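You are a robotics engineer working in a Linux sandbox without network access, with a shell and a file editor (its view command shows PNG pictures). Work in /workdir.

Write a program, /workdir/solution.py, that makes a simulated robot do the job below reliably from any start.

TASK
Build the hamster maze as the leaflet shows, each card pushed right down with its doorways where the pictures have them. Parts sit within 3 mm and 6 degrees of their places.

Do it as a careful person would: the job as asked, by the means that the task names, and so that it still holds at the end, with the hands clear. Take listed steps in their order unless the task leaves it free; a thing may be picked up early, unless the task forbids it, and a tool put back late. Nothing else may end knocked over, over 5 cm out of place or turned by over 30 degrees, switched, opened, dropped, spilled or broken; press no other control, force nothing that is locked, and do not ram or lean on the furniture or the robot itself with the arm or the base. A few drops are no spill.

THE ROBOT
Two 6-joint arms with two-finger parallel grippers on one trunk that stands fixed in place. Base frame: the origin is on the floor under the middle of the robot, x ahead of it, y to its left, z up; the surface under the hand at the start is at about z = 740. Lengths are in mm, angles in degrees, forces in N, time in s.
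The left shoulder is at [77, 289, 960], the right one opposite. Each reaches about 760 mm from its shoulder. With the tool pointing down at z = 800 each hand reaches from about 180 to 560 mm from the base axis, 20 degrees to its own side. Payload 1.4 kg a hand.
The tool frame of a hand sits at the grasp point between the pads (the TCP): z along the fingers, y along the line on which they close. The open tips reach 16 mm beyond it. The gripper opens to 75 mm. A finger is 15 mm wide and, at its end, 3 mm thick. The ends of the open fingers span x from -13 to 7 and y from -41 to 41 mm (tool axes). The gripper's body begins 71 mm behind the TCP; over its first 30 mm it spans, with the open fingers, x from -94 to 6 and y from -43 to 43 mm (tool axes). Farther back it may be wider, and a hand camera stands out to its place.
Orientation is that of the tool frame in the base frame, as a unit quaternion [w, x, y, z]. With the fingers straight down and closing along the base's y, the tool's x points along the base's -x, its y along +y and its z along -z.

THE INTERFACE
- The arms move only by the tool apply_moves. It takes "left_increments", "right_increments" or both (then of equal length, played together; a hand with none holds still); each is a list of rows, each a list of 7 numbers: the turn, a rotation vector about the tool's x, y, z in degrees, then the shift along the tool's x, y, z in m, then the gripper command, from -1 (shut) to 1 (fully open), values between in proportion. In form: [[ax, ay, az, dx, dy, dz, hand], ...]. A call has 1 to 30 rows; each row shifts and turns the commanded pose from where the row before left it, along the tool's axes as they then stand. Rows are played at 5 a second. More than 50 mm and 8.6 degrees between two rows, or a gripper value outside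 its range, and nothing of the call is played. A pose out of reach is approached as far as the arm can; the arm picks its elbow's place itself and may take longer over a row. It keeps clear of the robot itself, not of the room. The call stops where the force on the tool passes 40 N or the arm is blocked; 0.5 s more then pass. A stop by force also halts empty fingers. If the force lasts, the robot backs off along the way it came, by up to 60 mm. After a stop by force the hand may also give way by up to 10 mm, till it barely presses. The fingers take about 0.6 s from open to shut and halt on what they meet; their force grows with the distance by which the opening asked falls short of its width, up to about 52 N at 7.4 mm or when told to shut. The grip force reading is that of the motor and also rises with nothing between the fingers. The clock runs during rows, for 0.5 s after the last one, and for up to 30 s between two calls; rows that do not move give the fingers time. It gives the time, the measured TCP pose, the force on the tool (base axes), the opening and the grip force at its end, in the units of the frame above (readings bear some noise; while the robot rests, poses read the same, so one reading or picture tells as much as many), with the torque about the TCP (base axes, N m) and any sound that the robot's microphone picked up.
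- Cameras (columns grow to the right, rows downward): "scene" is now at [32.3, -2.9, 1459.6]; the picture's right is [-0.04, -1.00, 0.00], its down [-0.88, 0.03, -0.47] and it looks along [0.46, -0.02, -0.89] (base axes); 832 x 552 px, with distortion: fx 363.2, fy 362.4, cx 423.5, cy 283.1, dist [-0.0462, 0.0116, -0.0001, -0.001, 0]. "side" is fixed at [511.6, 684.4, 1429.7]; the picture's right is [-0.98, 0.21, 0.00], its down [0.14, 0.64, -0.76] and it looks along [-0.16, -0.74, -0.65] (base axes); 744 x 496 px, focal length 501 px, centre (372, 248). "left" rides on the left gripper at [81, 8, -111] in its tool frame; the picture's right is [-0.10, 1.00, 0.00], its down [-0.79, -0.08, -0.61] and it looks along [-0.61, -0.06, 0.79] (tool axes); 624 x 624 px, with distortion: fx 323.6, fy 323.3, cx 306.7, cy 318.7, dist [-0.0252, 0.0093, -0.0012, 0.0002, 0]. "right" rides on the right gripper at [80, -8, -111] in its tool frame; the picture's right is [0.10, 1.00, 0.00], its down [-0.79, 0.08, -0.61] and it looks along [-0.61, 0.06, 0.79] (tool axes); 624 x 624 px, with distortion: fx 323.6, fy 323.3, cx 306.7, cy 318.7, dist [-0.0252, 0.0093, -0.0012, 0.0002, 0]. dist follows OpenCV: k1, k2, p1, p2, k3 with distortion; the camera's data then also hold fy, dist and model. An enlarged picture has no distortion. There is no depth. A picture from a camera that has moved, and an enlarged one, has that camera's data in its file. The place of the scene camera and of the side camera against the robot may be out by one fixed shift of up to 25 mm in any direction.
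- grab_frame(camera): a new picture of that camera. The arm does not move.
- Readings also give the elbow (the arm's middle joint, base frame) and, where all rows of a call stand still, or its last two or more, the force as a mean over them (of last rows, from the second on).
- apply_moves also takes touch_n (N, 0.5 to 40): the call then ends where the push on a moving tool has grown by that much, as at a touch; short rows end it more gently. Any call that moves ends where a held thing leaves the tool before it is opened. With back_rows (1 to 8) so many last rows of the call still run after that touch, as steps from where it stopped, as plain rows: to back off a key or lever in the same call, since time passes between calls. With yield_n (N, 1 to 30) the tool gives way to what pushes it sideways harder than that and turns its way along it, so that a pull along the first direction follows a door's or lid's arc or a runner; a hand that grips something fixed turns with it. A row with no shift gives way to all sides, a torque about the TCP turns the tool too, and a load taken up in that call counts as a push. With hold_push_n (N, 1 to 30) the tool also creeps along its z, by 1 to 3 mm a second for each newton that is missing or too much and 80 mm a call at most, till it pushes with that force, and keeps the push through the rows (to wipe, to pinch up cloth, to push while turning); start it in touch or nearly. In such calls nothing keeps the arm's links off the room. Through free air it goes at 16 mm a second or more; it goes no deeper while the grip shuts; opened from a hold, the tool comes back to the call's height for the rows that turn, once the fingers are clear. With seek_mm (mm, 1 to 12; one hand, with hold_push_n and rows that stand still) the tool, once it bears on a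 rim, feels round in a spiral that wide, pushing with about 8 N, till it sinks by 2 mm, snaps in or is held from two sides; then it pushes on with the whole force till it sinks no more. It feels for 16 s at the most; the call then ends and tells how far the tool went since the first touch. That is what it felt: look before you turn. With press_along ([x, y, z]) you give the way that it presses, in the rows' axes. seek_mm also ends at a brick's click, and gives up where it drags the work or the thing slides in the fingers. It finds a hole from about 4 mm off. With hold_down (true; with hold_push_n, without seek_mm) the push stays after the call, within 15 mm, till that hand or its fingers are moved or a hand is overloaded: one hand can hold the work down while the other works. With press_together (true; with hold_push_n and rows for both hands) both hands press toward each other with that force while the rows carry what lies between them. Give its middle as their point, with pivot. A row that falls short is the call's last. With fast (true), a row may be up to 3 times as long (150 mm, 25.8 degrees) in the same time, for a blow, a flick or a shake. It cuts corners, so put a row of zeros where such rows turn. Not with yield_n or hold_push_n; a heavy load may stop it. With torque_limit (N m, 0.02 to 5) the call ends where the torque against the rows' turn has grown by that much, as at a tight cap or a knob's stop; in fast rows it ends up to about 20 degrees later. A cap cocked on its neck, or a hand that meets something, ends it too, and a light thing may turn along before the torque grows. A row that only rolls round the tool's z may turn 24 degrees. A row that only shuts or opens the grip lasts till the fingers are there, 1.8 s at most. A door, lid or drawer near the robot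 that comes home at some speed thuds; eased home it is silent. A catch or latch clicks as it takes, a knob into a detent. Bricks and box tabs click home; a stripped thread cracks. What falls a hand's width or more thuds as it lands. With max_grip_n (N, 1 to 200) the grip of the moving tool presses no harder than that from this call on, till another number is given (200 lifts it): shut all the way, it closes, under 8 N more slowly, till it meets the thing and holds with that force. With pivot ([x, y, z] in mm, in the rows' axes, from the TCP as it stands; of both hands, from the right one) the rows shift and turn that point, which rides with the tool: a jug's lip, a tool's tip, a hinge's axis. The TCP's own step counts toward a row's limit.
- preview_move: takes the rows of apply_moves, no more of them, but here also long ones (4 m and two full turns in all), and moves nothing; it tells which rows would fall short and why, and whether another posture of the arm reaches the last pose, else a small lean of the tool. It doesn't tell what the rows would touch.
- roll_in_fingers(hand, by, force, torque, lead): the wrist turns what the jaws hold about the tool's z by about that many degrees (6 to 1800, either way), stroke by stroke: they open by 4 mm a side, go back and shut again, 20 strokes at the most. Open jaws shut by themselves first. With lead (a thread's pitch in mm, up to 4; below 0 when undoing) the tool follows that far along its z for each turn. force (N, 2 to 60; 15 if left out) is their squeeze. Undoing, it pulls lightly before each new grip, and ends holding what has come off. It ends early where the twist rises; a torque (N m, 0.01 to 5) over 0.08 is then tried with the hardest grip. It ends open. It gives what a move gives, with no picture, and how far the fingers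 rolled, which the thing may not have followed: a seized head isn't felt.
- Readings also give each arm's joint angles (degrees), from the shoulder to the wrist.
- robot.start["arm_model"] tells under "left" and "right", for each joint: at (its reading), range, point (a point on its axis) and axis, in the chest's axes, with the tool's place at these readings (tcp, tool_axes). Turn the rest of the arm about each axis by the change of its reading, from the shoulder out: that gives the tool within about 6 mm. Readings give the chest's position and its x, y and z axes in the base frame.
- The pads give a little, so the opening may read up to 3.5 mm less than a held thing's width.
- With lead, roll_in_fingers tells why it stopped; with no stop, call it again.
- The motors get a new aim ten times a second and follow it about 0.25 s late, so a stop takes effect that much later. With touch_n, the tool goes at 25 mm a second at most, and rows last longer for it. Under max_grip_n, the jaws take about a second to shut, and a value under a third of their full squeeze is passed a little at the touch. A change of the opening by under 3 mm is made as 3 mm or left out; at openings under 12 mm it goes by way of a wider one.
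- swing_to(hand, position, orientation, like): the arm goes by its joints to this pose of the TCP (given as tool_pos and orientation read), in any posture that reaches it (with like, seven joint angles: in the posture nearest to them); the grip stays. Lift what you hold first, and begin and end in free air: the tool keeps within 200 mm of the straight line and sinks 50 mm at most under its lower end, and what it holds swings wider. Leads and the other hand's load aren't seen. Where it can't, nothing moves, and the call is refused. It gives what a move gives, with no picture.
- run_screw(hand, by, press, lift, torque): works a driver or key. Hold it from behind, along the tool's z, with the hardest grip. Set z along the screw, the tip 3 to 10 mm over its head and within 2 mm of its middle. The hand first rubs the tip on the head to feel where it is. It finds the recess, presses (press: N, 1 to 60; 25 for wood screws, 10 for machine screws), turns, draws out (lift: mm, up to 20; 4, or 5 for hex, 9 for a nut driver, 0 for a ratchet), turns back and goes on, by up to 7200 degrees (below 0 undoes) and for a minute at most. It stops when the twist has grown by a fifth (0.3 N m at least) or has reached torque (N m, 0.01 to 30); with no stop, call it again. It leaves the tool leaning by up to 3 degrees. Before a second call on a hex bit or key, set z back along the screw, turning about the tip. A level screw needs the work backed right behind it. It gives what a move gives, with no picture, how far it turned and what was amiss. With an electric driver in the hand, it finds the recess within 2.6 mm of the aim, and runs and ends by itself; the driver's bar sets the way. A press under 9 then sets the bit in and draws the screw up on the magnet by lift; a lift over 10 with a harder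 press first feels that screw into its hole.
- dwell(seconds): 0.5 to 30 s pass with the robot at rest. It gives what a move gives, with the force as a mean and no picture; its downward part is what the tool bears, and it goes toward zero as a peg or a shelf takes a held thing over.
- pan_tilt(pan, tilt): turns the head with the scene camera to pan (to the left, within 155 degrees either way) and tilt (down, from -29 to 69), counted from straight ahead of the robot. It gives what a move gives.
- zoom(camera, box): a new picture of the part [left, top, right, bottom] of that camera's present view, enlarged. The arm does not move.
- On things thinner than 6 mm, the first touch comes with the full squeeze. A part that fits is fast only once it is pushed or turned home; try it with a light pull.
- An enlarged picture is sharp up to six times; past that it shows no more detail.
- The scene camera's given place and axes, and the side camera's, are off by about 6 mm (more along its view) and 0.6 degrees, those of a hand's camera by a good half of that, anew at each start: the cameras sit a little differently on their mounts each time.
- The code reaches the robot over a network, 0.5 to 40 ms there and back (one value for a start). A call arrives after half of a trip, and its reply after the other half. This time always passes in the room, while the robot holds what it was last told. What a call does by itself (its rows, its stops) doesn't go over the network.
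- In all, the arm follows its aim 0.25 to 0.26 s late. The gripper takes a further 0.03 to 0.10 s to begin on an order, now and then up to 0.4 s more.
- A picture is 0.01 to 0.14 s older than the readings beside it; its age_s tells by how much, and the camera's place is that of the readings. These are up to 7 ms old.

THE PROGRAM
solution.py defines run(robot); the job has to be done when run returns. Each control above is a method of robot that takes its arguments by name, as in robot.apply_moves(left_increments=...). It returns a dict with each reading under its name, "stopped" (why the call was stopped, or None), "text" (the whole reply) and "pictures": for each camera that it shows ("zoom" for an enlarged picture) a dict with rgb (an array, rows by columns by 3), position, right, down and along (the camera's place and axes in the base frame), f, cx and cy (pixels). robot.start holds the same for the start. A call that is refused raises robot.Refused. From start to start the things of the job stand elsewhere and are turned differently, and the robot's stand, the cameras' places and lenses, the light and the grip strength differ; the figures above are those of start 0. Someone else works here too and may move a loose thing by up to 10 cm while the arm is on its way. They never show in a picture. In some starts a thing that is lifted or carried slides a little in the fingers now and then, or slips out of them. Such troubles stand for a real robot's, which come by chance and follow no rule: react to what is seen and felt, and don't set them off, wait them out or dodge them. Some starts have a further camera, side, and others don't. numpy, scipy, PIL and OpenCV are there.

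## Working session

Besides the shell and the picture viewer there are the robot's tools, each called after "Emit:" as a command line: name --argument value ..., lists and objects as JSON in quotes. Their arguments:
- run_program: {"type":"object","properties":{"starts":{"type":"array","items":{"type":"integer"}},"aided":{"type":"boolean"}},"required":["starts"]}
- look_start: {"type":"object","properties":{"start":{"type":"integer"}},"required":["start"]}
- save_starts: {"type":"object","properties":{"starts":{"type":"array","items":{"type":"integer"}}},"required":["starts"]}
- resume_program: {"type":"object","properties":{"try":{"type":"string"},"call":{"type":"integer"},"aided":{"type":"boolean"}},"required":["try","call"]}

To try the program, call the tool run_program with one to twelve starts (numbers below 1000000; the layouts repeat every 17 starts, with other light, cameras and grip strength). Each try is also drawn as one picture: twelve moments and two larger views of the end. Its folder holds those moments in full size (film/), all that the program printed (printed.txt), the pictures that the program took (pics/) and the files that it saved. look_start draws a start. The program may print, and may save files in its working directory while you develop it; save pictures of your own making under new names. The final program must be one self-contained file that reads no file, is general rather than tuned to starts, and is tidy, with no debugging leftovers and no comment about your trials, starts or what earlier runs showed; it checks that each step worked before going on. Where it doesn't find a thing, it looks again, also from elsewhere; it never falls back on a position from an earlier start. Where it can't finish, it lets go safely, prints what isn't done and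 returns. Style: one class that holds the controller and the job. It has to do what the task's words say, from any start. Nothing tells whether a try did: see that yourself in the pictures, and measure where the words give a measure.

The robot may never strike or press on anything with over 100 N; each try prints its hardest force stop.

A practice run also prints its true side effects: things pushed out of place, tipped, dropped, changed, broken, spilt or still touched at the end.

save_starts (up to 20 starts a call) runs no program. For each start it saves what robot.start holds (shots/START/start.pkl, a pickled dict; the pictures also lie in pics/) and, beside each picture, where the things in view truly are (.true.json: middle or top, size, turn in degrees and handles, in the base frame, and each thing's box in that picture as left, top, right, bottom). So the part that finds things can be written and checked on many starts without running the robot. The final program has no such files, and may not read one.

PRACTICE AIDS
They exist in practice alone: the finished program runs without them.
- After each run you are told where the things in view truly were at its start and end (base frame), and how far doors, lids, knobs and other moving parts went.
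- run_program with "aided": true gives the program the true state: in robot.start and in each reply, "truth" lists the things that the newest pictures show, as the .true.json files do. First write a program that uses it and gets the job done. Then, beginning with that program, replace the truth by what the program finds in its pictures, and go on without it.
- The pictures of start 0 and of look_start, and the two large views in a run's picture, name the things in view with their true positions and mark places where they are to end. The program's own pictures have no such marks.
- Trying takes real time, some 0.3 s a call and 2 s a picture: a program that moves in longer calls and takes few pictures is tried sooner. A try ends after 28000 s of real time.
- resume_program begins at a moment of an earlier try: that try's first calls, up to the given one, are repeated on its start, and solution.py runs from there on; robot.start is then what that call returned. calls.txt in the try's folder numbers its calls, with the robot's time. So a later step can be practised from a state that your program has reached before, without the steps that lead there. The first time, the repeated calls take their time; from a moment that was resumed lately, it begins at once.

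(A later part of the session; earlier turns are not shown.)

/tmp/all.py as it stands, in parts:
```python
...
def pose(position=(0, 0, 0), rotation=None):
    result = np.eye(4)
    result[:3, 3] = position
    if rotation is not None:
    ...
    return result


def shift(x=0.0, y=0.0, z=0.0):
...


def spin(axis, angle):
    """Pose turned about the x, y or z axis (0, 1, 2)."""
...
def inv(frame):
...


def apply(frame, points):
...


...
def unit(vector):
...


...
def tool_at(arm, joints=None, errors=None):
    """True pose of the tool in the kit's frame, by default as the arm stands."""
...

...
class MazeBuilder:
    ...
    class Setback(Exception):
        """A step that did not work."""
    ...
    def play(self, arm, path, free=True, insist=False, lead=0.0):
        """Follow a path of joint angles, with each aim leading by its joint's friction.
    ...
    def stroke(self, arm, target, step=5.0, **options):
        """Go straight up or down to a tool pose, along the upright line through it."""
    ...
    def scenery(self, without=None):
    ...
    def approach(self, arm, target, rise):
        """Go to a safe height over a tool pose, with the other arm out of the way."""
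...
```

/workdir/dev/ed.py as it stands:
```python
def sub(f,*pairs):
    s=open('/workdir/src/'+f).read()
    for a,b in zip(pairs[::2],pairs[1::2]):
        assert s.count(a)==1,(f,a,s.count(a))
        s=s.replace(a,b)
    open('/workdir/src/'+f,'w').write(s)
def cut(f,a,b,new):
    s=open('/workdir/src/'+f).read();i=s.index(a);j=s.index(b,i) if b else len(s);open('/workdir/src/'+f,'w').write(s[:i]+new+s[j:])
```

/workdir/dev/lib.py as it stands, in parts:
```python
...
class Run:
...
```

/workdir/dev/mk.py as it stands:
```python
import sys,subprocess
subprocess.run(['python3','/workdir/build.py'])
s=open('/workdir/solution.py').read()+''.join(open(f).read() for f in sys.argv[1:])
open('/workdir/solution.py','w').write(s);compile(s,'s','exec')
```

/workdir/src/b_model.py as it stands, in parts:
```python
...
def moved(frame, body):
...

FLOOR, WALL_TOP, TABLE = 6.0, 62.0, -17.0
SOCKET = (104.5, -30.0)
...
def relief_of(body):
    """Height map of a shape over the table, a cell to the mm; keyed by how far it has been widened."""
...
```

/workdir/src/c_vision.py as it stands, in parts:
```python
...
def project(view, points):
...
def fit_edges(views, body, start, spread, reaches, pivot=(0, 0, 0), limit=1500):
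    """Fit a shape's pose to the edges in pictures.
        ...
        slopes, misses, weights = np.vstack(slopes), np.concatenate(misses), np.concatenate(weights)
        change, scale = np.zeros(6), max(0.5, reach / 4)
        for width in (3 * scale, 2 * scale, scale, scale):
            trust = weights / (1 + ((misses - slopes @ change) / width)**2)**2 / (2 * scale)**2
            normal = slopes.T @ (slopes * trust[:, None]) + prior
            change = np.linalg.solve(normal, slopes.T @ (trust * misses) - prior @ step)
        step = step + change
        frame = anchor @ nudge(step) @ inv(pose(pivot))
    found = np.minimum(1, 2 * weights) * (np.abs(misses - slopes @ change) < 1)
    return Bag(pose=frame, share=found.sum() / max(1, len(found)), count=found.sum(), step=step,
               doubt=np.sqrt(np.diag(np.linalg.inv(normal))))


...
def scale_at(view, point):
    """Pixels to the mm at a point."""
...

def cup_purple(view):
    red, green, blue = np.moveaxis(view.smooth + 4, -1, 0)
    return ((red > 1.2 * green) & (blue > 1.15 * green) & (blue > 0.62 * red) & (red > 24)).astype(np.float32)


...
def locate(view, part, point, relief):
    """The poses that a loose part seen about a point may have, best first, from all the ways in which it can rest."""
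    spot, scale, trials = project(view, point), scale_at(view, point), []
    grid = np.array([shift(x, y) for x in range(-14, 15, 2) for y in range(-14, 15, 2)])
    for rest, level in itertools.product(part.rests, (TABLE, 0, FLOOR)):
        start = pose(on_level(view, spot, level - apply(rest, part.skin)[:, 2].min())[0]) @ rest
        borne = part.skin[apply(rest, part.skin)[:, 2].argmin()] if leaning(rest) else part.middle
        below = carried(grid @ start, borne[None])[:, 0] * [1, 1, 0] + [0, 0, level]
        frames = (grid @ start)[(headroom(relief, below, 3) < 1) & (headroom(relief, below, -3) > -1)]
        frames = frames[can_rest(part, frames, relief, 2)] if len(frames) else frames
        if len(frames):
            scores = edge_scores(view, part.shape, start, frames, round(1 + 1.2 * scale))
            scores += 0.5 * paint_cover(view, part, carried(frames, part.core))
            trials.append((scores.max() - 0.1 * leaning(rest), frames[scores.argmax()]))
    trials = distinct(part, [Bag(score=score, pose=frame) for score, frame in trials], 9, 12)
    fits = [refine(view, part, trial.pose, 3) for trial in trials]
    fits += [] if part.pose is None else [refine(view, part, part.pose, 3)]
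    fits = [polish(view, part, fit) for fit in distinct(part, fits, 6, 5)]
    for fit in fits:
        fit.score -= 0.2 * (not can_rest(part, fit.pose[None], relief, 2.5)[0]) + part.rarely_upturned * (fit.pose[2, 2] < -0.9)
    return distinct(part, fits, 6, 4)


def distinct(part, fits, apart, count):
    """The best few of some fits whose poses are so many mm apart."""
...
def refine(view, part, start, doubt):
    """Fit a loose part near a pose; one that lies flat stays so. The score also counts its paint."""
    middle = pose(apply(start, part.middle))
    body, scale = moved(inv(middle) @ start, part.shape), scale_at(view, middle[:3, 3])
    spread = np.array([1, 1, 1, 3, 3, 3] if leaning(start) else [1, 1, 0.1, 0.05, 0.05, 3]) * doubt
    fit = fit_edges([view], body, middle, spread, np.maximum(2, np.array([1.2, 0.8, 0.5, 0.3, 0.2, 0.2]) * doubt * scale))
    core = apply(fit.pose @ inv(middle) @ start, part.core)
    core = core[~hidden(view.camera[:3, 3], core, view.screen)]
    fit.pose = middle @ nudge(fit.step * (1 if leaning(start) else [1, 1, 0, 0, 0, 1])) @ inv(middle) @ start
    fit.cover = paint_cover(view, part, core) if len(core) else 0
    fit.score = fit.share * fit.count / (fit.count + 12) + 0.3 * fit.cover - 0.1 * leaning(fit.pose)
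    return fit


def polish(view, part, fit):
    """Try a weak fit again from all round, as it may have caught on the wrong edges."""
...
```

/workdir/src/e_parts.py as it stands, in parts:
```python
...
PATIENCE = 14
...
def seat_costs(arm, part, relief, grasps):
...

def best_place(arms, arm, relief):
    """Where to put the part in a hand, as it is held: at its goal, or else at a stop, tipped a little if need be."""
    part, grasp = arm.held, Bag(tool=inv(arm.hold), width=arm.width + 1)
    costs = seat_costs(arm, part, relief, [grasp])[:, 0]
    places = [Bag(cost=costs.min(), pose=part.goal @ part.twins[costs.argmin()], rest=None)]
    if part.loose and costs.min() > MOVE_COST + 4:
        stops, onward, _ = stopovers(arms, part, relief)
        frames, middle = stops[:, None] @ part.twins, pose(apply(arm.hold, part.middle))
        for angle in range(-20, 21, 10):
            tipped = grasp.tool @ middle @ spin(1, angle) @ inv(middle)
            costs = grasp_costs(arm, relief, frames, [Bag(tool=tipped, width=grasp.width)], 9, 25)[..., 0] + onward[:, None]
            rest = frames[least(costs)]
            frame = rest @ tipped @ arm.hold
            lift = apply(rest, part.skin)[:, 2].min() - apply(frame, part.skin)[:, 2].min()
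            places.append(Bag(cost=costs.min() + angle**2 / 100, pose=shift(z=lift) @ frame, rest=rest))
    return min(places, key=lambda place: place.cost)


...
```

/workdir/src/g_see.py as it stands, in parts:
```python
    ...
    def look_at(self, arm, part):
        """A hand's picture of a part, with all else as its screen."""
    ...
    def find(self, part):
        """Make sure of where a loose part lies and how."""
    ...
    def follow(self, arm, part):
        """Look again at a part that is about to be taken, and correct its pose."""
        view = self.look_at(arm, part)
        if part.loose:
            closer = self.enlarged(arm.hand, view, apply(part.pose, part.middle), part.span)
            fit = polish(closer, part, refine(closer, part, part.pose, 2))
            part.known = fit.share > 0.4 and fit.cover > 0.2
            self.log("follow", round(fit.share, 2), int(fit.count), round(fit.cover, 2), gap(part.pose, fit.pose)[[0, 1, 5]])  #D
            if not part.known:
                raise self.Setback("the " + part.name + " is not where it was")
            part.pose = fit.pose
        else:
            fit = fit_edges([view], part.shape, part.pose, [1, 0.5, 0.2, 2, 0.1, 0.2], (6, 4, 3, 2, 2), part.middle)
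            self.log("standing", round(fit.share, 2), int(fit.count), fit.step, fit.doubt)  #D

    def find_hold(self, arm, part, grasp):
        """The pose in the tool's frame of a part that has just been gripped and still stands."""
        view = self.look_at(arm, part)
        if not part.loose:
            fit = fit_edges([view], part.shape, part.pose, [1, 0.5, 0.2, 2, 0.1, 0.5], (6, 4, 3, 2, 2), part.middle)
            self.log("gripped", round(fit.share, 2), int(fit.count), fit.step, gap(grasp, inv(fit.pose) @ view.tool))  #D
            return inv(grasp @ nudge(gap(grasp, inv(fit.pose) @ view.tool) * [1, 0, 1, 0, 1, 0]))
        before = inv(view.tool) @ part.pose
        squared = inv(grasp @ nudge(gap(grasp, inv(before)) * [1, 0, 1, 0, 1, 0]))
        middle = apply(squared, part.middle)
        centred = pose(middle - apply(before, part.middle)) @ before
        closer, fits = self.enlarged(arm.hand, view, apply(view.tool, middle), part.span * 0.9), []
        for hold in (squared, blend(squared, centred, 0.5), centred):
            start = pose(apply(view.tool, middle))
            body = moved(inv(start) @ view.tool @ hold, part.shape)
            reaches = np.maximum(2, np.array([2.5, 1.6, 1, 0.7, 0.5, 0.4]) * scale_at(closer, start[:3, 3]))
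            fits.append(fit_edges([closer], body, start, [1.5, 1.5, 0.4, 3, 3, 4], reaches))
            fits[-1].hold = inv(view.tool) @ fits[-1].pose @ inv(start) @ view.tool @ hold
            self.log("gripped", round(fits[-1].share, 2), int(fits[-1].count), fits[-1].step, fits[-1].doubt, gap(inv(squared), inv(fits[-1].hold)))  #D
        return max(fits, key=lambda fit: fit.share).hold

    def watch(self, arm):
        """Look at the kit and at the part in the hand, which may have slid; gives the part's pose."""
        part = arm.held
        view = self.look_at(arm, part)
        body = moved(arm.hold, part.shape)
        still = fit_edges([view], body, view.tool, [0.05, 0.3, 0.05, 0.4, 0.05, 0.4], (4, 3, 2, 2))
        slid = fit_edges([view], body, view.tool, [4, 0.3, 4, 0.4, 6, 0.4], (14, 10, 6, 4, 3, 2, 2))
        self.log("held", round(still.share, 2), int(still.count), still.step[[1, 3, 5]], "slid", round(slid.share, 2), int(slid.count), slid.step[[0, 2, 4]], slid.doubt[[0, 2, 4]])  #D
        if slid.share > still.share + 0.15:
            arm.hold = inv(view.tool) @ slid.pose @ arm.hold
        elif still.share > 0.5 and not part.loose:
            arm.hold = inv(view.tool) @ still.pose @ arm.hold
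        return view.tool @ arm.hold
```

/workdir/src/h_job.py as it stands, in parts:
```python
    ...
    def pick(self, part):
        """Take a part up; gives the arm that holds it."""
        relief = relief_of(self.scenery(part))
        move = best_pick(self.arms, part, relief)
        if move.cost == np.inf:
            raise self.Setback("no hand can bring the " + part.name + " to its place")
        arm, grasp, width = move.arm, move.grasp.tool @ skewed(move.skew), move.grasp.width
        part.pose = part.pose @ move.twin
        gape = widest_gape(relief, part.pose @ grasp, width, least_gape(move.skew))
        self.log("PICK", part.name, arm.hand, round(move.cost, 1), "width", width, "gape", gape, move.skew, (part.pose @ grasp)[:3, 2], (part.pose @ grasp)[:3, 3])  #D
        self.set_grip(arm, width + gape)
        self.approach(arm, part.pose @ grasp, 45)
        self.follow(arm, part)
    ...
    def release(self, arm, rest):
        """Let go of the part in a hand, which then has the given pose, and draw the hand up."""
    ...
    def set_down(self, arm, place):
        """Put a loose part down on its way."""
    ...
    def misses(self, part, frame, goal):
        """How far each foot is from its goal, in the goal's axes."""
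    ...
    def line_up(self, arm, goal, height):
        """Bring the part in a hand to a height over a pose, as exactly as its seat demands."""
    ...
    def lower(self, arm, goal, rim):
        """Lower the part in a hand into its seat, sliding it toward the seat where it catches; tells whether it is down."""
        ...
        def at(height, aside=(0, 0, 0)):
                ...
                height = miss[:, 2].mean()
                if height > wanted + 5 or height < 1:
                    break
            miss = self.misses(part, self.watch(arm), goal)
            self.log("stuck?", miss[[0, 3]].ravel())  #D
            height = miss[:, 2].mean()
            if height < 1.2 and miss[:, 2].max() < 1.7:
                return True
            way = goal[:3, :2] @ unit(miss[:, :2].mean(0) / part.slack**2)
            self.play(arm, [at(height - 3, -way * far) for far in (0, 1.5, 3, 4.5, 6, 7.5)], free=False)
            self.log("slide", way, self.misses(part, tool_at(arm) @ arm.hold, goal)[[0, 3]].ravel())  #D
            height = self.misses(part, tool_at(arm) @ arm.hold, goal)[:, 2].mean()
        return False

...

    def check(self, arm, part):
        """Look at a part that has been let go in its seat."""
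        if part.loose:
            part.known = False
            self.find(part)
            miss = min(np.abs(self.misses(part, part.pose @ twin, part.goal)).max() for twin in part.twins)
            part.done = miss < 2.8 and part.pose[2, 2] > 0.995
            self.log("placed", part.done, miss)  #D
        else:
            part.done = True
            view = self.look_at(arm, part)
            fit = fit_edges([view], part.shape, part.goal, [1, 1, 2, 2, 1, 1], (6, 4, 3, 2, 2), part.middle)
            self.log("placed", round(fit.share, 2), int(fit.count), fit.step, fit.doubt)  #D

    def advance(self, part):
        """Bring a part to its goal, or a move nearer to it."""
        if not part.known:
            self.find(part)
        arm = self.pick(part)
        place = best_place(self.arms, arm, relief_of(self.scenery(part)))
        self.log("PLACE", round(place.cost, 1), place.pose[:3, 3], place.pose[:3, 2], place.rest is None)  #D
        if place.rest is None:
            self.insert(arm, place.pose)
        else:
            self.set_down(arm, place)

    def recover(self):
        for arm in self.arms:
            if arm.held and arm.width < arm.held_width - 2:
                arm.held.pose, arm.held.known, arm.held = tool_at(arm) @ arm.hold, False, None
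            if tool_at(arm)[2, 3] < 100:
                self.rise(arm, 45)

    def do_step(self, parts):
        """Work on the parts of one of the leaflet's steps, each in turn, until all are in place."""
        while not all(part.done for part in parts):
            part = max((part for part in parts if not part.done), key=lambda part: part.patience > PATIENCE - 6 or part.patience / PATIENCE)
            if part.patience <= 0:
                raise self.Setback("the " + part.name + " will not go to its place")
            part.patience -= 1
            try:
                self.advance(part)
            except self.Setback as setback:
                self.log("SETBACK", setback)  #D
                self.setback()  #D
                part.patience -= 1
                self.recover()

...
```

```bash
cd /workdir && python3 - <<'E'
exec(open('dev/ed.py').read())
sub('c_vision.py',"(np.abs(misses - slopes @ change) < 1)","(np.abs(misses - slopes @ change) < reaches[-1] / 2)",
"np.maximum(2, np.array([1.2, 0.8, 0.5, 0.3, 0.2, 0.2]) * doubt * scale))","reaches_at(scale, 1.2 * doubt))",
"def cup_purple(view):",'''def reaches_at(scale, widest):
    """Search widths in pixels, round by round, from so many mm down."""
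    return np.maximum(2, scale * np.geomspace(widest, 0.6, 6))


def wary(view, start, found, middle):
    """A found pose, less its shift from the start along a flat line of sight, which a picture tells poorly."""
    sight = unit(apply(start, middle) - view.camera[:3, 3])
    flat = unit(sight * [1, 1, 0])
    along = flat @ (apply(found, middle) - apply(start, middle))
    return pose(-flat * along * np.interp(-sight[2], [0.25, 0.6], [1, 0])) @ found


def cup_purple(view):''')
sub('g_see.py',"part.known = fit.share > 0.4 and fit.cover > 0.2","part.known = fit.share > 0.55 or fit.share > 0.35 and fit.cover > 0.3",
"            part.pose = fit.pose\n        else:","            part.pose = wary(closer, part.pose, fit.pose, part.middle)\n        else:",
"            reaches = np.maximum(2, np.array([2.5, 1.6, 1, 0.7, 0.5, 0.4]) * scale_at(closer, start[:3, 3]))\n","",
"[1.5, 1.5, 0.4, 3, 3, 4], reaches))","[1.5, 1.5, 0.4, 3, 3, 4], reaches_at(scale_at(closer, start[:3, 3]), 2.5)))",
"inv(view.tool) @ fits[-1].pose @ inv(start)","inv(view.tool) @ wary(closer, start, fits[-1].pose, np.zeros(3)) @ inv(start)")
cut('g_see.py','    def watch(',None,'''    def watch(self, arm):
        """Look at the kit and at the part in the hand, which may have slid down or turned; gives the part's pose."""
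        part = arm.held
        view = self.look_at(arm, part)
        hanging = view.tool @ spin(1, np.degrees(np.arctan2(-view.tool[2, 0], -view.tool[2, 2])))
        body = moved(inv(hanging) @ view.tool @ arm.hold, part.shape)
        still = fit_edges([view], body, hanging, [0.05, 0.3, 0.05, 0.4, 0.05, 0.4], (4, 3, 2, 2))
        slid = fit_edges([view], body, hanging, [0.3 if part.loose else 3, 0.3, 4, 0.4, 6, 0.4], (14, 10, 6, 4, 3, 2, 2))
        apart = np.abs(project(view, apply(slid.pose, body.points)) - project(view, apply(still.pose, body.points))).max()
        self.log("held", round(still.share, 2), int(still.count), still.step[[1, 3, 5]], "slid", round(slid.share, 2), int(slid.count), slid.step[[0, 2, 4]], apart, "SLID" if slid.share > still.share + 0.15 and apart > 2.5 else "")  #D
        if slid.share > still.share + 0.15 and apart > 2.5 and slid.count > 25:
            arm.hold = inv(view.tool) @ slid.pose @ inv(hanging) @ view.tool @ arm.hold
        elif still.share > 0.5 and not part.loose:
            arm.hold = inv(view.tool) @ still.pose @ inv(hanging) @ view.tool @ arm.hold
        return view.tool @ arm.hold
''')
sub('e_parts.py','def best_place(arms, arm, relief):','def best_place(arms, arm, relief, seat):',
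'    costs = seat_costs(arm, part, relief, [grasp])[:, 0]\n','    costs = seat_costs(arm, part, relief, [grasp])[:, 0] + (0 if seat else np.inf)\n')
cut('h_job.py','            way = goal[:3, :2]','    def check(','''            way = np.r_[unit(miss[:, :2].mean(0) / part.slack**2), 0]
            path = [at(height, goal[:3, :3] @ way * far) for far in np.linspace(miss.mean(0) @ way, -2.5, 5)]
            self.play(arm, path, free=False, lead=at(height - 5) - at(height))
            self.log("slide", way, self.misses(part, tool_at(arm) @ arm.hold, goal)[[0, 3]].ravel())  #D
            height = self.misses(part, tool_at(arm) @ arm.hold, goal)[:, 2].mean()
        return False

    def insert(self, arm, goal, rim):
        """Put the part in a hand into a seat and let go of it; tells whether it went down."""
        part = arm.held
        self.approach(arm, goal @ inv(arm.hold), max(45, rim + 20))
        self.watch(arm)
        for attempt in range(3):
            self.line_up(arm, pose(part.entry) @ goal, rim + 5)
            if self.lower(arm, goal, rim):
                self.log("ATTEMPTS", part.name, attempt + 1)  #D
                self.release(arm, goal)
                return True
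            self.stroke(arm, shift(z=rim + 14) @ goal @ inv(arm.hold), 4, free=False)
        return False

    def put_back(self, arm):
        """Free a hand of a part that will not go in, to take it anew."""
        part = arm.held
        if part.loose:
            self.set_down(arm, best_place(self.arms, arm, relief_of(self.scenery(part)), False))
        elif not self.insert(arm, part.home, RACK_TOP):
            raise self.Setback("the " + part.name + " will not go back into its rack")

''')
cut('h_job.py','    def advance(','    def recover','''    def advance(self, part):
        """Bring a part to its goal, or a move nearer to it."""
        arm = next((arm for arm in self.arms if arm.held is part), None) or self.pick(part)
        place = best_place(self.arms, arm, relief_of(self.scenery(part)), True)
        self.log("PLACE", round(place.cost, 1), place.pose[:3, 3], place.pose[:3, 2], place.rest is None)  #D
        if place.rest is not None:
            self.set_down(arm, place)
        elif self.insert(arm, place.pose, part.rim):
            self.check(arm, part)
        else:
            self.put_back(arm)
            raise self.Setback("the " + part.name + " has not gone into its seat")

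''')
sub('h_job.py','''gives the arm that holds it."""
''','''gives the arm that holds it."""
        if not part.known:
            self.find(part)
''','''            part = max((part for part in parts if not part.done), key=lambda part: part.patience > PATIENCE - 6 or part.patience / PATIENCE)
''','''            waiting = [arm.held for arm in self.arms if arm.held] or [part for part in parts if not part.done]
            part = max(waiting, key=lambda part: min(part.patience, PATIENCE - 5))
''')
sub('b_model.py',"FLOOR, WALL_TOP, TABLE = 6.0, 62.0, -17.0","FLOOR, WALL_TOP, RACK_TOP, TABLE = 6.0, 62.0, 10.5, -17.0")
E
python3 dev/t38.py | awk 'NR<=15'; cat > dev/t39.py <<'E'
exec(open('/workdir/dev/lib.py').read())
for run,ns,i in(('runs/017_start1',(68,72,87,91),1),('runs/017_start0',(147,177,207,402,452,503),2),('runs/017_start0',(67,102,141),1)):
  R=Run(run)
  for n in ns:
    v=R.view(n,i);P=v.parts[i];fs=locate(v,P,apply(v.k['poses'][i],P.middle),relief_of(v.scen));print(n,fs[0].pose[:3,2],[(round(float(x.score),2),round(x.pose[2,2],1)) for x in fs])
E
python3 dev/t39.py | sed 's/np.float64//g'
```

```text
211 -2 0.44 0.20 33 [ 0.92 -2.1   0.14] 0.002463371713076172
211 -1 1.09 0.86 143 [ 0.44 -0.18  0.06] 0.014800692562112338
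211 0 1.09 0.86 143 [ 0.44 -0.18  0.06] 0.01503179671765817
211 1 0.47 0.23 38 [0.9  1.5  0.01] 0.004336638773239906
211 2 0.47 0.23 38 [0.9  1.5  0.01] 0.0051310628852405
214 -2 0.79 0.57 92 [ 0.51 -1.94 -0.03] -0.005710616190118497
214 -1 0.58 0.37 50 [ 0.73 -1.01 -2.95] 0.004547359017344734
214 0 1.09 0.88 128 [0.45 0.11 0.21] 0.012988754444228694
214 1 1.08 0.89 116 [0.45 0.08 0.17] 0.013187730982284694
214 2 0.52 0.31 40 [0.47 1.94 0.33] 0.004676720380754698
218 -2 0.56 0.40 66 [ 1.   -2.07  0.28] -0.002212921353647346
218 -1 1.04 0.82 136 [0.38 0.04 0.29] 0.014750139098524335
218 0 1.02 0.81 120 [0.39 0.01 0.25] 0.015506902986086589
218 1 0.52 0.29 37 [ 0.93  0.93 -2.8 ] 0.005720161751310095
218 2 0.56 0.37 47 [0.4  1.8  0.33] 0.006016612869479831
68 [0. 0. 1.] [(1.08, (1.0)), (1.01, (-1.0)), (0.7, (0.7)), (0.56, (0.0))]
72 [0. 0. 1.] [(0.9, (1.0)), (0.81, (0.7)), (0.78, (-1.0)), (0.76, (-0.7))]
87 [0. 0. 1.] [(1.06, (1.0)), (1.02, (-1.0)), (0.7, (0.6)), (0.59, (0.0))]
91 [ 0. -0. -1.] [(0.76, (-1.0)), (0.75, (-0.7)), (0.7, (0.0)), (0.63, (0.0))]
147 [1.   0.03 0.  ] [(0.97, (0.0)), (0.82, (0.0)), (0.75, (-0.2)), (0.69, (0.1))]
177 [0.05 1.   0.  ] [(0.95, (0.0)), (0.87, (0.0)), (0.55, (-0.6)), (0.51, (0.5))]
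207 [0. 0. 1.] [(1.05, (1.0)), (0.96, (-1.0)), (0.71, (0.8)), (0.69, (-0.6))]
402 [-0.97 -0.26  0.  ] [(0.98, (0.0)), (0.85, (0.0)), (0.6, (0.9)), (0.58, (-0.6))]
452 [0. 0. 1.] [(1.13, (1.0)), (0.89, (-1.0)), (0.56, (0.0)), (0.53, (0.0))]
503 [ 0.01 -0.06  1.  ] [(1.11, (1.0)), (0.94, (-1.0)), (0.58, (0.8)), (0.54, (-0.9))]
67 [0. 0. 1.] [(1.02, (1.0)), (0.9, (-1.0)), (0.67, (1.0)), (0.42, (-1.0))]
102 [0. 0. 1.] [(1.1, (1.0)), (0.85, (-1.0)), (0.57, (0.0)), (0.55, (0.0))]
141 [0. 0. 1.] [(1.09, (1.0)), (0.91, (-1.0)), (0.69, (-1.0)), (0.54, (-0.4))]
```

```bash
cd /workdir && python3 - <<'E'
exec(open('dev/ed.py').read())
sub('c_vision.py',"    fits = [polish(view, part, fit) for fit in distinct(part, fits, 6, 5)]\n",
"""    flip = pose(part.middle) @ spin(0, 180) @ pose(-part.middle)
    fits += [refine(view, part, fit.pose @ flip, 2) for fit in distinct(part, fits, 6, 2)]
    fits = [polish(view, part, fit) for fit in distinct(part, fits, 6, 5)]
""")
E
python3 dev/t39.py | sed 's/np.float64//g' | head -5; python3 dev/t32.py | cut -c1-120; echo "MazeBuilder.MAXT=2400" > dev/full.py; python3 dev/mk.py dev/full.py
```

```text
68 [0. 0. 1.] [(1.08, (1.0)), (1.01, (-1.0)), (0.7, (0.7)), (0.56, (0.0))]
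72 [0. 0. 1.] [(0.9, (1.0)), (0.81, (0.7)), (0.78, (-1.0)), (0.58, (0.8))]
87 [-0.  0.  1.] [(1.06, (1.0)), (1.03, (-1.0)), (0.7, (0.6)), (0.59, (0.0))]
91 [ 0. -0. -1.] [(0.76, (-1.0)), (0.7, (0.0)), (0.63, (0.0)), (0.6, (0.8))]
147 [ 1.    0.03 -0.  ] [(0.99, (-0.0)), (0.82, (-0.0)), (0.75, (-0.2)), (0.69, (0.1))]
20 0 sc 1.02 sh 0.84 n 80 [0.02 0.83 0.  ] [0. 0. 1.] [(0.88, 1), (0.6, -1), (0.53, 0)]
22 0 sc 1.01 sh 0.85 n 90 [-0.57  0.23  0.  ] [0. 0. 1.] [(0.65, -1), (0.59, -1), (0.57, 0)]
23 88 sc 0.83 sh 0.68 n 44 [-1.58  0.54  0.14] [ 1.   -0.03 -0.03] [(0.82, 0), (0.56, 0), (0.47, 0)]
24 88 sc 0.89 sh 0.74 n 47 [-0.54  0.16  0.14] [0.06 1.   0.03] [(0.53, 0), (0.42, 0), (0.41, 0)]
26 0 sc 1.04 sh 0.87 n 86 [-0.05  0.02  0.  ] [0. 0. 1.] [(0.64, -1), (0.64, 1), (0.48, 0)]
27 0 sc 0.93 sh 0.85 n 76 [-0.06 -0.08  0.  ] [0. 0. 1.] [(0.62, -1), (0.43, 0), (0.43, 0)]
28 88 sc 0.80 sh 0.68 n 46 [-0.96  1.12  0.14] [ 1.   -0.08 -0.03] [(0.7, 0), (0.47, -1), (0.44, 0)]
29 88 sc 0.81 sh 0.69 n 46 [0.62 0.59 0.14] [0.03 1.   0.03] [(0.48, 0), (0.44, 0), (0.36, -1)]
33 0 sc 0.89 sh 0.90 n 85 [-0.12  0.42  0.  ] [0. 0. 1.] [(0.5, 1), (0.44, -1), (0.24, 1)]
1681 lines
```

Emit:
run_program --starts '[1,6]'

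```text
start 1: the program ran to its end; ended at 848 s after 633 calls; force stops 0; side effects: maze blue is still touched; picture: runs/019_start1/film.png
truly, at the start (base frame, mm): striped hurdle middle [361.0, 447.0, 766.0], turned -127.0 degrees; striped hurdle middle [499.0, 442.0, 766.0], turned 37.0 degrees; purple treat cup middle [424.0, 406.0, 768.0], turned 125.0 degrees; blue maze card middle [388.0, 250.0, 785.0], turned 0.0 degrees; yellow maze card middle [388.0, 312.0, 785.0], turned 0.0 degrees; pink maze card middle [408.0, -172.0, 785.0], turned 0.0 degrees; white maze card middle [408.0, -224.0, 785.0], turned 0.0 degrees; orange maze card middle [408.0, -120.0, 785.0], turned 0.0 degrees; green start gate middle [448.0, -285.0, 795.0], turned -90.0 degrees; red goal gate middle [373.0, -285.0, 795.0], turned -90.0 degrees; black maze flag middle [473.0, 386.0, 814.0], turned -90.0 degrees; maze base middle [373.0, 60.0, 788.0], turned -90.0 degrees; hamster maze kit board middle [373.0, 60.0, 758.0], turned -90.0 degrees
truly, at the end (base frame, mm): striped hurdle middle [372.0, -33.0, 772.0], turned 90.0 degrees; striped hurdle middle [373.0, 153.0, 772.0], turned -90.0 degrees; purple treat cup middle [436.0, -34.0, 774.0], turned 104.0 degrees; blue maze card middle [383.0, 248.0, 808.0], turned 0.0 degrees; yellow maze card middle [388.0, 312.0, 785.0], turned 0.0 degrees; pink maze card middle [408.0, -172.0, 785.0], turned 0.0 degrees; white maze card middle [408.0, -224.0, 785.0], turned 0.0 degrees; orange maze card middle [408.0, -120.0, 785.0], turned 0.0 degrees; green start gate middle [448.0, -285.0, 795.0], turned -90.0 degrees; red goal gate middle [373.0, -285.0, 795.0], turned -90.0 degrees; black maze flag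 middle [473.0, 387.0, 814.0], turned -90.0 degrees; maze base middle [373.0, 60.0, 788.0], turned -90.0 degrees; hamster maze kit board middle [373.0, 60.0, 758.0], turned -90.0 degrees; hamster maze leaflet middle [691.0, 70.0, 873.0], turned -99.0 degrees
ABORT too many setbacks
real 1571 cpu 137 {'apply_moves': 1286, 'grab_frame': 122, 'pan_tilt': 1, 'dwell': 1, 'zoom': 20}

start 6: the program ran to its end; ended at 749 s after 551 calls; force stops 0; side effects: maze yellow is still touched; picture: runs/019_start6/film.png
truly, at the start (base frame, mm): striped hurdle middle [455.0, 425.0, 766.0], turned -56.0 degrees; striped hurdle middle [492.0, 491.0, 766.0], turned 157.0 degrees; purple treat cup middle [300.0, 469.0, 755.0], turned 88.0 degrees; blue maze card middle [488.0, 300.0, 785.0], turned 0.0 degrees; yellow maze card middle [488.0, 362.0, 785.0], turned 0.0 degrees; pink maze card middle [508.0, -122.0, 785.0], turned 0.0 degrees; white maze card middle [508.0, -174.0, 785.0], turned 0.0 degrees; orange maze card middle [508.0, -70.0, 785.0], turned 0.0 degrees; green start gate middle [548.0, -235.0, 795.0], turned -90.0 degrees; red goal gate middle [473.0, -235.0, 795.0], turned -90.0 degrees; black maze flag middle [573.0, 437.0, 814.0], turned -90.0 degrees
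truly, at the end (base frame, mm): striped hurdle middle [473.0, 17.0, 772.0], turned -90.0 degrees; striped hurdle middle [473.0, 202.0, 772.0], turned 90.0 degrees; purple treat cup middle [536.0, 16.0, 774.0], turned -145.0 degrees; blue maze card middle [442.0, 109.0, 791.0], turned -90.0 degrees; yellow maze card middle [490.0, 362.0, 805.0], turned 0.0 degrees; pink maze card middle [508.0, -122.0, 785.0], turned 0.0 degrees; white maze card middle [508.0, -174.0, 785.0], turned 0.0 degrees; orange maze card middle [508.0, -70.0, 785.0], turned 0.0 degrees; green start gate middle [548.0, -235.0, 795.0], turned -90.0 degrees; red goal gate middle [473.0, -235.0, 795.0], turned -90.0 degrees; black maze flag middle [573.0, 437.0, 814.0], turned -90.0 degrees; maze base middle [473.0, 110.0, 788.0], turned -90.0 degrees; hamster maze kit board middle [473.0, 110.0, 758.0], turned -90.0 degrees; hamster maze leaflet middle [775.0, 177.0, 873.0], turned -89.0 degrees
ABORT too many setbacks
real 1308 cpu 147 {'apply_moves': 1027, 'grab_frame': 104, 'pan_tilt': 1, 'dwell': 1, 'zoom': 22}
```

```bash
cd /workdir && ./S 1 | grep -v "held\|follow\|study\|examine" | awk '/PICK blue/{c++} c<2' | cut -c1-130 | head -90
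```

```text
 22 PICK purple cup left 9.7 width 30.5 gape 22 (0, 0, 0) [0.55 -0.33 -0.77] [42.92 350.94 27.9]
 41 at grasp [-1.84 2.19 1.17 0.93 -0.49 0.08]
 42 width 30.0
 46 PLACE 6.6 [62. -93. 6.] [0. 0. 1.] True
 51 hover [2.4 -0.41 13.45 2.4 -0.41 13.45]
 54 hover [-0.46 0.27 7.49 -0.46 0.27 7.49]
 55 down -6 [2.01 0.48 -0.05 2.01 0.48 -0.05]
 56 stuck? [2.21 0.55 0.3 2.21 0.55 0.3]
 56 ATTEMPTS purple cup 1
 64 placed True 1.3
 73 PICK right hurdle left 3.6 width 12 gape 22 (0, 0, 0) [0.2 0.27 -0.94] [-19.18 377.44 23.44]
 87 at grasp [0.34 0.2 -0.71 -0.19 0.97 -0.34]
 88 width 11.1
 92 PLACE 1.0 [0. -93. 6.] [0. 0. 1.] True
 102 hover [1.02 0.83 16.43 0.98 0.98 16.75]
 104 hover [-0.08 0.04 7.83 -0.04 -0.12 7.76]
 105 down -6 [-0.69 0.7 1.96 -0.69 0.69 2.15]
 106 stuck? [-0.98 0.87 2.49 -0.99 0.9 2.66]
 107 slide [-0.98 0.19 0.] [0.8 -0.68 -0.1 0.77 -0.58 -0.39]
 108 down -6 [0.58 -0.12 -0.9 0.63 -0.36 -0.79]
 109 stuck? [0.59 -0.32 -0.91 0.62 -0.46 -0.8]
 109 ATTEMPTS right hurdle 1
 119 placed True 0.17
 131 PICK left hurdle left 3.7 width 12 gape 22 (0, 0, 0) [0.14 0.1 -0.98] [131.21 385.64 26.9]
 146 at grasp [-0.71 -0.03 -0.49 -0.25 0.38 -0.24]
 147 width 10.7
 151 PLACE 0.7 [0. 93. 6.] [0. 0. 1.] True
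 156 hover [-2.52 -2.67 9.77 -2.46 -2.94 9.6]
 162 hover [-0.78 -0.35 7.11 -0.73 -0.56 7.39]
 168 hover [-0.07 -0.58 3.75 -0.2 -0.01 4.22]
 169 down -6 [-0.48 0.29 0.27 -0.47 0.25 0.11]
 170 stuck? [-0.58 0.27 0.22 -0.57 0.23 0.01]
 170 ATTEMPTS left hurdle 1
 177 placed True 0.25
 177 PICK blue card left 1.4 width 4 gape 22 (0, 0, 0) [0.17 0. -0.98] [13.21 190. 49.93]
 180 standing 0.82 196 [-0.21 0.21 -0. 0.48 0. 0.02] [0.83 0.06 0.2 0.13 0.1 0.05]
 183 standing 0.79 184 [-0.1 0.11 -0. 0.28 -0. 0.] [0.79 0.06 0.2 0.12 0.1 0.04]
 187 standing 0.68 131 [-0.23 0.05 -0.01 0.24 0. -0.01] [0.66 0.09 0.2 0.21 0.1 0.05]
 188 at grasp [-0.18 -0.31 -0.57 0.18 -0.44 0.39]
 189 width 3.3
 192 PLACE 0.9 [-31. 0. 6.] [0. 0. 1.] True
 196 hover [1.83 1.81 63.1 1.85 -0.36 64.28]
 202 hover [-1. -1.22 62.84 -1.03 0.38 63.29]
 208 hover [0.74 -0.23 60.01 0.74 -0.34 60.46]
 214 down 44 [-0.67 -0.33 43.82 -0.68 0.3 42.8]
 215 down 31.3 [-0.58 -0.55 32.57 -0.59 0.01 30.77]
 216 down 19.7 [0.14 0.36 19.77 0.16 -1.32 20.11]
 217 down 7.9 [0.28 -0.57 8.84 0.28 -0.85 9.78]
 218 down -2.7 [-0.87 -0.03 6.18 -0.88 0.92 5.87]
 219 stuck? [-1.24 0.45 6.53 -1.24 0.36 5.76]
 220 slide [-1. 0.08 0.] [-0.8 0.14 6.19 -0.8 -0. 4.98]
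 221 down -6 [-0.64 0.27 4.5 -0.64 0.2 3.97]
 222 stuck? [-0.71 0.38 4.64 -0.71 0.4 3.63]
 223 slide [-0.99 0.14 0.] [-0.04 0.21 4.16 -0.04 -0.1 3.36]
 224 down -6 [-0.11 0.24 2.61 -0.11 -0.02 2.42]
 225 stuck? [-0.09 0.42 2.59 -0.09 0.5 2.41]
 226 slide [-0.61 0.79 0.] [-0.32 0.06 2.09 -0.32 0.17 1.79]
 227 down -6 [-0.16 0.27 2.39 -0.16 0.57 2.23]
 228 stuck? [-0.09 0.43 2.42 -0.09 0.52 2.29]
 229 slide [-0.59 0.81 0.] [-0.08 0.17 2.02 -0.08 -0.12 1.48]
 232 hover [-0.41 -0.58 63.58 -0.42 -0.07 63.89]
 233 down 44 [-0.44 0.2 44.25 -0.44 0.01 43.26]
 234 down 31.8 [-0.67 0.09 31.21 -0.66 -0.08 31.06]
 235 down 19.1 [0.48 -0.07 19.06 0.48 -0.38 19.99]
 236 down 7.5 [0.51 -0.03 7.86 0.51 -0.35 8.91]
 237 down -3.6 [0.33 0.15 2.44 0.33 0.45 2.85]
 238 stuck? [0.44 0.27 2.29 0.44 0.38 2.66]
 239 slide [0.98 0.18 0.] [-0.01 0.8 1.74 -0. 0.29 2.65]
 240 down -6 [-0.18 0.68 2.1 -0.18 0.13 2.56]
 241 stuck? [-0.06 0.43 2.23 -0.06 0.31 2.92]
 242 slide [-0.55 0.83 0.] [-0.34 -0.55 1.78 -0.34 -0.12 2.27]
 243 down -6 [-0.12 -0.28 1.95 -0.13 0.13 2.64]
 244 stuck? [-0.1 0.4 2.1 -0.1 0.35 2.79]
 245 slide [-0.74 0.67 0.] [0.19 -0.08 2.05 0.19 0.18 2.81]
 246 down -6 [0.22 -0.07 2.01 0.22 0.27 2.75]
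 247 stuck? [-0.01 0.4 2.11 -0.02 0.38 2.78]
 248 slide [-0.15 0.99 0.] [0.35 0.41 1.55 0.35 -0.08 3.07]
 252 hover [1.17 0.71 62.27 1.19 -1.38 63.7]
 255 hover [0.14 -0.31 62.05 0.11 0.9 63.56]
 256 down 44 [-0.01 -0.26 45.13 -0.01 0.01 45.53]
 257 down 33.3 [-0.56 0.29 35.43 -0.56 0.3 34.84]
 258 down 23.1 [-0.66 0.43 24.91 -0.66 0.14 23.51]
 259 down 12.2 [0.84 0.29 12.64 0.84 -0.23 13.22]
 260 down 0.9 [1.23 0.37 1.81 1.23 0.34 2.83]
 261 down -6 [0.9 0.51 1.65 0.9 0.61 2.38]
 262 stuck? [1.07 0.49 1.98 1.07 0.38 2.9]
 263 slide [0.99 0.1 0.] [1.13 0.92 2.01 1.14 0.06 3.6]
 264 down -6 [0.88 1.23 1.92 0.88 1.12 2.98]
 265 stuck? [0.86 0.5 1.81 0.85 0.43 2.97]
 266 slide [0.99 0.13 0.] [0.83 0.99 1.9 0.84 0.54 2.87]
```

```bash
cd /workdir && ./L 1 | sed -n '/^ *188 at/,/^ *241 /p' | grep "held\|gripped\|look" | cut -c1-150; echo; ./S 6 | sed -n '/PICK blue/,$p' | grep "PICK\|stuck\|ATTEM\|SETB\|placed\|SLID" | cut -c1-100 | head -40;  python3 - <<'E'
import pickle,numpy as np
np.set_printoptions(precision=1,suppress=True,linewidth=200)
K,T=pickle.load(open('/workdir/runs/019_start1/log.pkl','rb'))
for t in T:
    if 212<t['n']<230: print(t['n'],t['steps'],t['aim']-t['end'],t['F'])
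E
python3 dev/v.py 1 190:1.5 196:1.5 228:1.5
```

```text
 190 look left 0.79 912 [-0.08 0.01 0.01 0.04 -0.02 -0.08] [0.06 0.04 0.05 0.02]
 190 gripped 0.88 58 [-0.26 -0.35 0.01 0.53 0. 0.04] [-0.51 0.05 0.01 0.78 -0.57 0.32]
 192 look left 0.88 1036 [0.63 -0.4 -0.07 0.07 -0.07 -0.05] [0.08 0.05 0.07 0.02]
 192 held 0.92 87 [-0.03 -0.47 -0.4] slid 0.95 89 [0.96 -1.83 -0.2] 16.45 
 194 look left 0.82 1067 [0.54 0.17 0.33 0.13 0.11 -0.13] [0.13 0.08 0.09 0.03]
 194 held 0.8 76 [0.11 0.39 0.3] slid 0.91 83 [0.27 2.07 -2.08] 13.96 
 196 look left 0.81 1030 [-0.12 -0.08 -0.05 0.26 0.08 0.06] [0.11 0.07 0.08 0.02]
 196 held 0.83 79 [0.03 0.05 -0.01] slid 0.92 82 [0.55 1.54 -1.61] 8.73 
 202 look left 0.82 1038 [-0.11 0.13 -0.32 0.11 0.03 -0.05] [0.11 0.07 0.08 0.02]
 202 held 0.82 77 [0.01 -0.01 0.] slid 0.92 82 [0.61 1.34 -1.69] 8.79 
 208 look left 0.81 1020 [-0.24 0.14 0.09 0.02 -0.01 0.03] [0.11 0.07 0.08 0.02]
 208 held 0.83 77 [-0.01 -0.01 -0.] slid 0.92 82 [0.68 1.34 -1.51] 7.53 
 219 look left 0.78 620 [0.19 0.03 -0.19 0.16 0.15 0.11] [0.07 0.05 0.06 0.03]
 219 held 0.8 75 [0.08 0.03 0.12] slid 0.86 77 [0. 0.33 -2.05] 14.26 
 222 look left 0.78 627 [0. 0.18 0.08 -0.06 0.13 0.01] [0.07 0.05 0.06 0.03]
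 222 held 0.84 78 [-0.02 0.08 -0.01] slid 0.84 74 [0.09 0.54 -0.51] 3.42 
 225 look left 0.77 618 [-0. 0.37 0.01 0.03 0.02 -0.02] [0.06 0.05 0.06 0.03]
 225 held 0.84 78 [0. -0.02 -0.05] slid 0.82 77 [-0.1 0.03 -0.3] 2.77 
 228 look left 0.76 610 [-0.07 0.05 -0.04 0.03 0.01 0.07] [0.06 0.05 0.06 0.03]
 228 held 0.83 78 [0.02 -0.03 -0.02] slid 0.82 78 [0.14 0.17 0.12] 1.8 
 232 look left 0.81 1027 [0.39 0.69 -0.43 0.2 0.25 0.12] [0.11 0.08 0.09 0.03]
 232 held 0.9 85 [-0.12 -0.11 -0.14] slid 0.92 82 [0.79 0.57 0.17] 9.65 
 238 look left 0.76 608 [0.1 0.4 -0.03 0.21 0.13 0.13] [0.07 0.05 0.07 0.03]
 238 held 0.86 80 [0.04 -0.07 -0.04] slid 0.84 79 [-0.09 0.26 0.14] 1.27 
 241 look left 0.75 605 [-0.09 0.07 -0.24 0.07 -0.04 -0.04] [0.07 0.05 0.07 0.03]

 190 PICK blue card left 1.6 width 4 gape 22 (0, 0, 0) [0.17 0. -0.98] [13.21 190. 49.93]
 217 stuck? [0.53 0.15 1.53 0.54 -0.06 1.11]
 220 stuck? [0.53 -0.08 0.23 0.53 -0.11 0.2]
 220 ATTEMPTS blue card 1
 224 placed 0.82 191 [0.05 -0.04 1.09 -0.1 -0.17 -0.05] [0.79 0.08 1.31 0.13 0.67 0.05]
 224 PICK yellow card left 2.0 width 4 gape 22 (0, 0, 0) [0.26 0. -0.97] [11.82 252. 49.71]
 248 stuck? [-0.35 0.52 4.74 -0.34 0.11 5.11]
 251 stuck? [0.3 0.25 4.7 0.3 0.61 4.73]
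 254 stuck? [0.16 0.23 4.6 0.15 1. 4.94]
 257 stuck? [0.07 0.34 4.38 0.06 0.86 5.08]
 261 held 0.72 77 [-0.01 0.1 0.02] slid 0.89 94 [1.26 1.45 -1.16] 16.64 SLID
 276 stuck? [-0.78 0.33 1.66 -0.81 0.9 4.66]
 279 stuck? [-1.15 -0.23 3.13 -1.17 0.86 3.24]
 282 stuck? [-0.57 0.4 3.35 -0.58 0.82 3.01]
 285 stuck? [-0.4 0.33 3.33 -0.41 0.77 3.03]
 316 stuck? [-0.69 0.4 3.32 -0.69 0.38 3.05]
 319 stuck? [-0.19 0. 3.36 -0.2 0.77 3.01]
 322 stuck? [-0.19 -0.08 3.37 -0.21 0.79 2.98]
 325 stuck? [-0.19 -0.06 3.34 -0.21 0.82 2.99]
 336 stuck? [-4.06 -0.61 3.84 -4.07 -0.13 3.18]
 339 stuck? [-4.53 -0.31 4.52 -4.56 -0.08 1.22]
 342 stuck? [-3.96 -0.65 3.26 -3.96 -0.41 2.2]
 345 stuck? [-3.66 -0.64 3.59 -3.67 -0.38 1.88]
 358 stuck? [0.99 -0.62 12.36 0.97 -0.37 14.99]
 361 stuck? [0.97 -0.38 12.17 0.95 -0.79 15.65]
 364 stuck? [-6.87 0.58 5.69 -6.88 0.39 3.57]
 367 stuck? [-0.19 0.14 2.43 -0.2 0.77 3.02]
 383 stuck? [2.7 0.88 11.57 2.67 0.32 15.74]
 386 stuck? [2.89 0.56 10.86 2.82 0.8 16.32]
 389 stuck? [3.06 0.48 10.35 2.97 0.84 16.82]
 392 stuck? [3.13 1.25 10.49 3.06 0.6 16.76]
 394 SETBACK the yellow card will not go back into its rack
 397 held 0.62 62 [0.26 0.11 0.12] slid 0.81 84 [-0.03 4.17 -1.87] 40.71 SLID
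 406 stuck? [-4.79 -4.9 59.75 -4.83 -3.32 58.31]
 409 stuck? [-5.21 -3.47 60.79 -5.26 -2.54 57.14]
 412 stuck? [-5.32 -3.22 61.04 -5.36 -2.36 57.14]
 415 stuck? [-5.25 -3.15 60.41 -5.29 -1.97 57.14]
 433 stuck? [-0.23 0.31 5.94 -0.24 0.85 5.43]
 436 stuck? [-0.1 0.26 5.76 -0.11 0.89 5.59]
 439 stuck? [0.01 0.44 5.46 -0. 0.92 5.84]
213 1 [-0.4 -1.2  0.3 -1.2  0.2  1.1] [0.7, -2.1, -2.0]
214 6 [ 0.4  1.7  0.8 -1.8  1.2  1.1] [1.1, 0.7, 4.1]
215 5 [ 0.1  1.5  1.4 -2.5 -0.7 -0.3] [0.4, 0.3, 2.9]
216 5 [-0.5  1.8  0.8 -1.9 -1.1 -0.9] [0.2, -0.3, 3.5]
217 5 [-0.5  2.1  0.6 -1.8  0.4  1.3] [-0.4, -0.5, 3.2]
218 5 [-0.4  2.9  1.3 -3.2  1.1  1.1] [0.6, -1.3, 8.7]
220 5 [ 0.6  2.5 -1.   0.2 -1.1  1.6] [-3.2, 4.3, 2.8]
221 4 [-0.3  3.1  1.4 -3.5 -1.6  1.2] [2.1, -1.0, 8.4]
223 5 [ 0.5  2.6 -1.1  0.1 -1.2  1.5] [-4.2, 4.3, 4.2]
224 4 [-0.7  3.   1.1 -3.  -1.6  0.7] [0.1, -1.4, 8.1]
226 5 [ 0.6  1.4  0.7 -0.6 -1.2  1.5] [3.4, 0.7, 4.3]
227 3 [-0.7  2.9  1.1 -2.9 -1.6  0.2] [0.3, -1.2, 9.2]
229 5 [ 0.6  1.2  1.1 -0.8 -1.2  1.5] [2.8, 0.4, 4.0]
```

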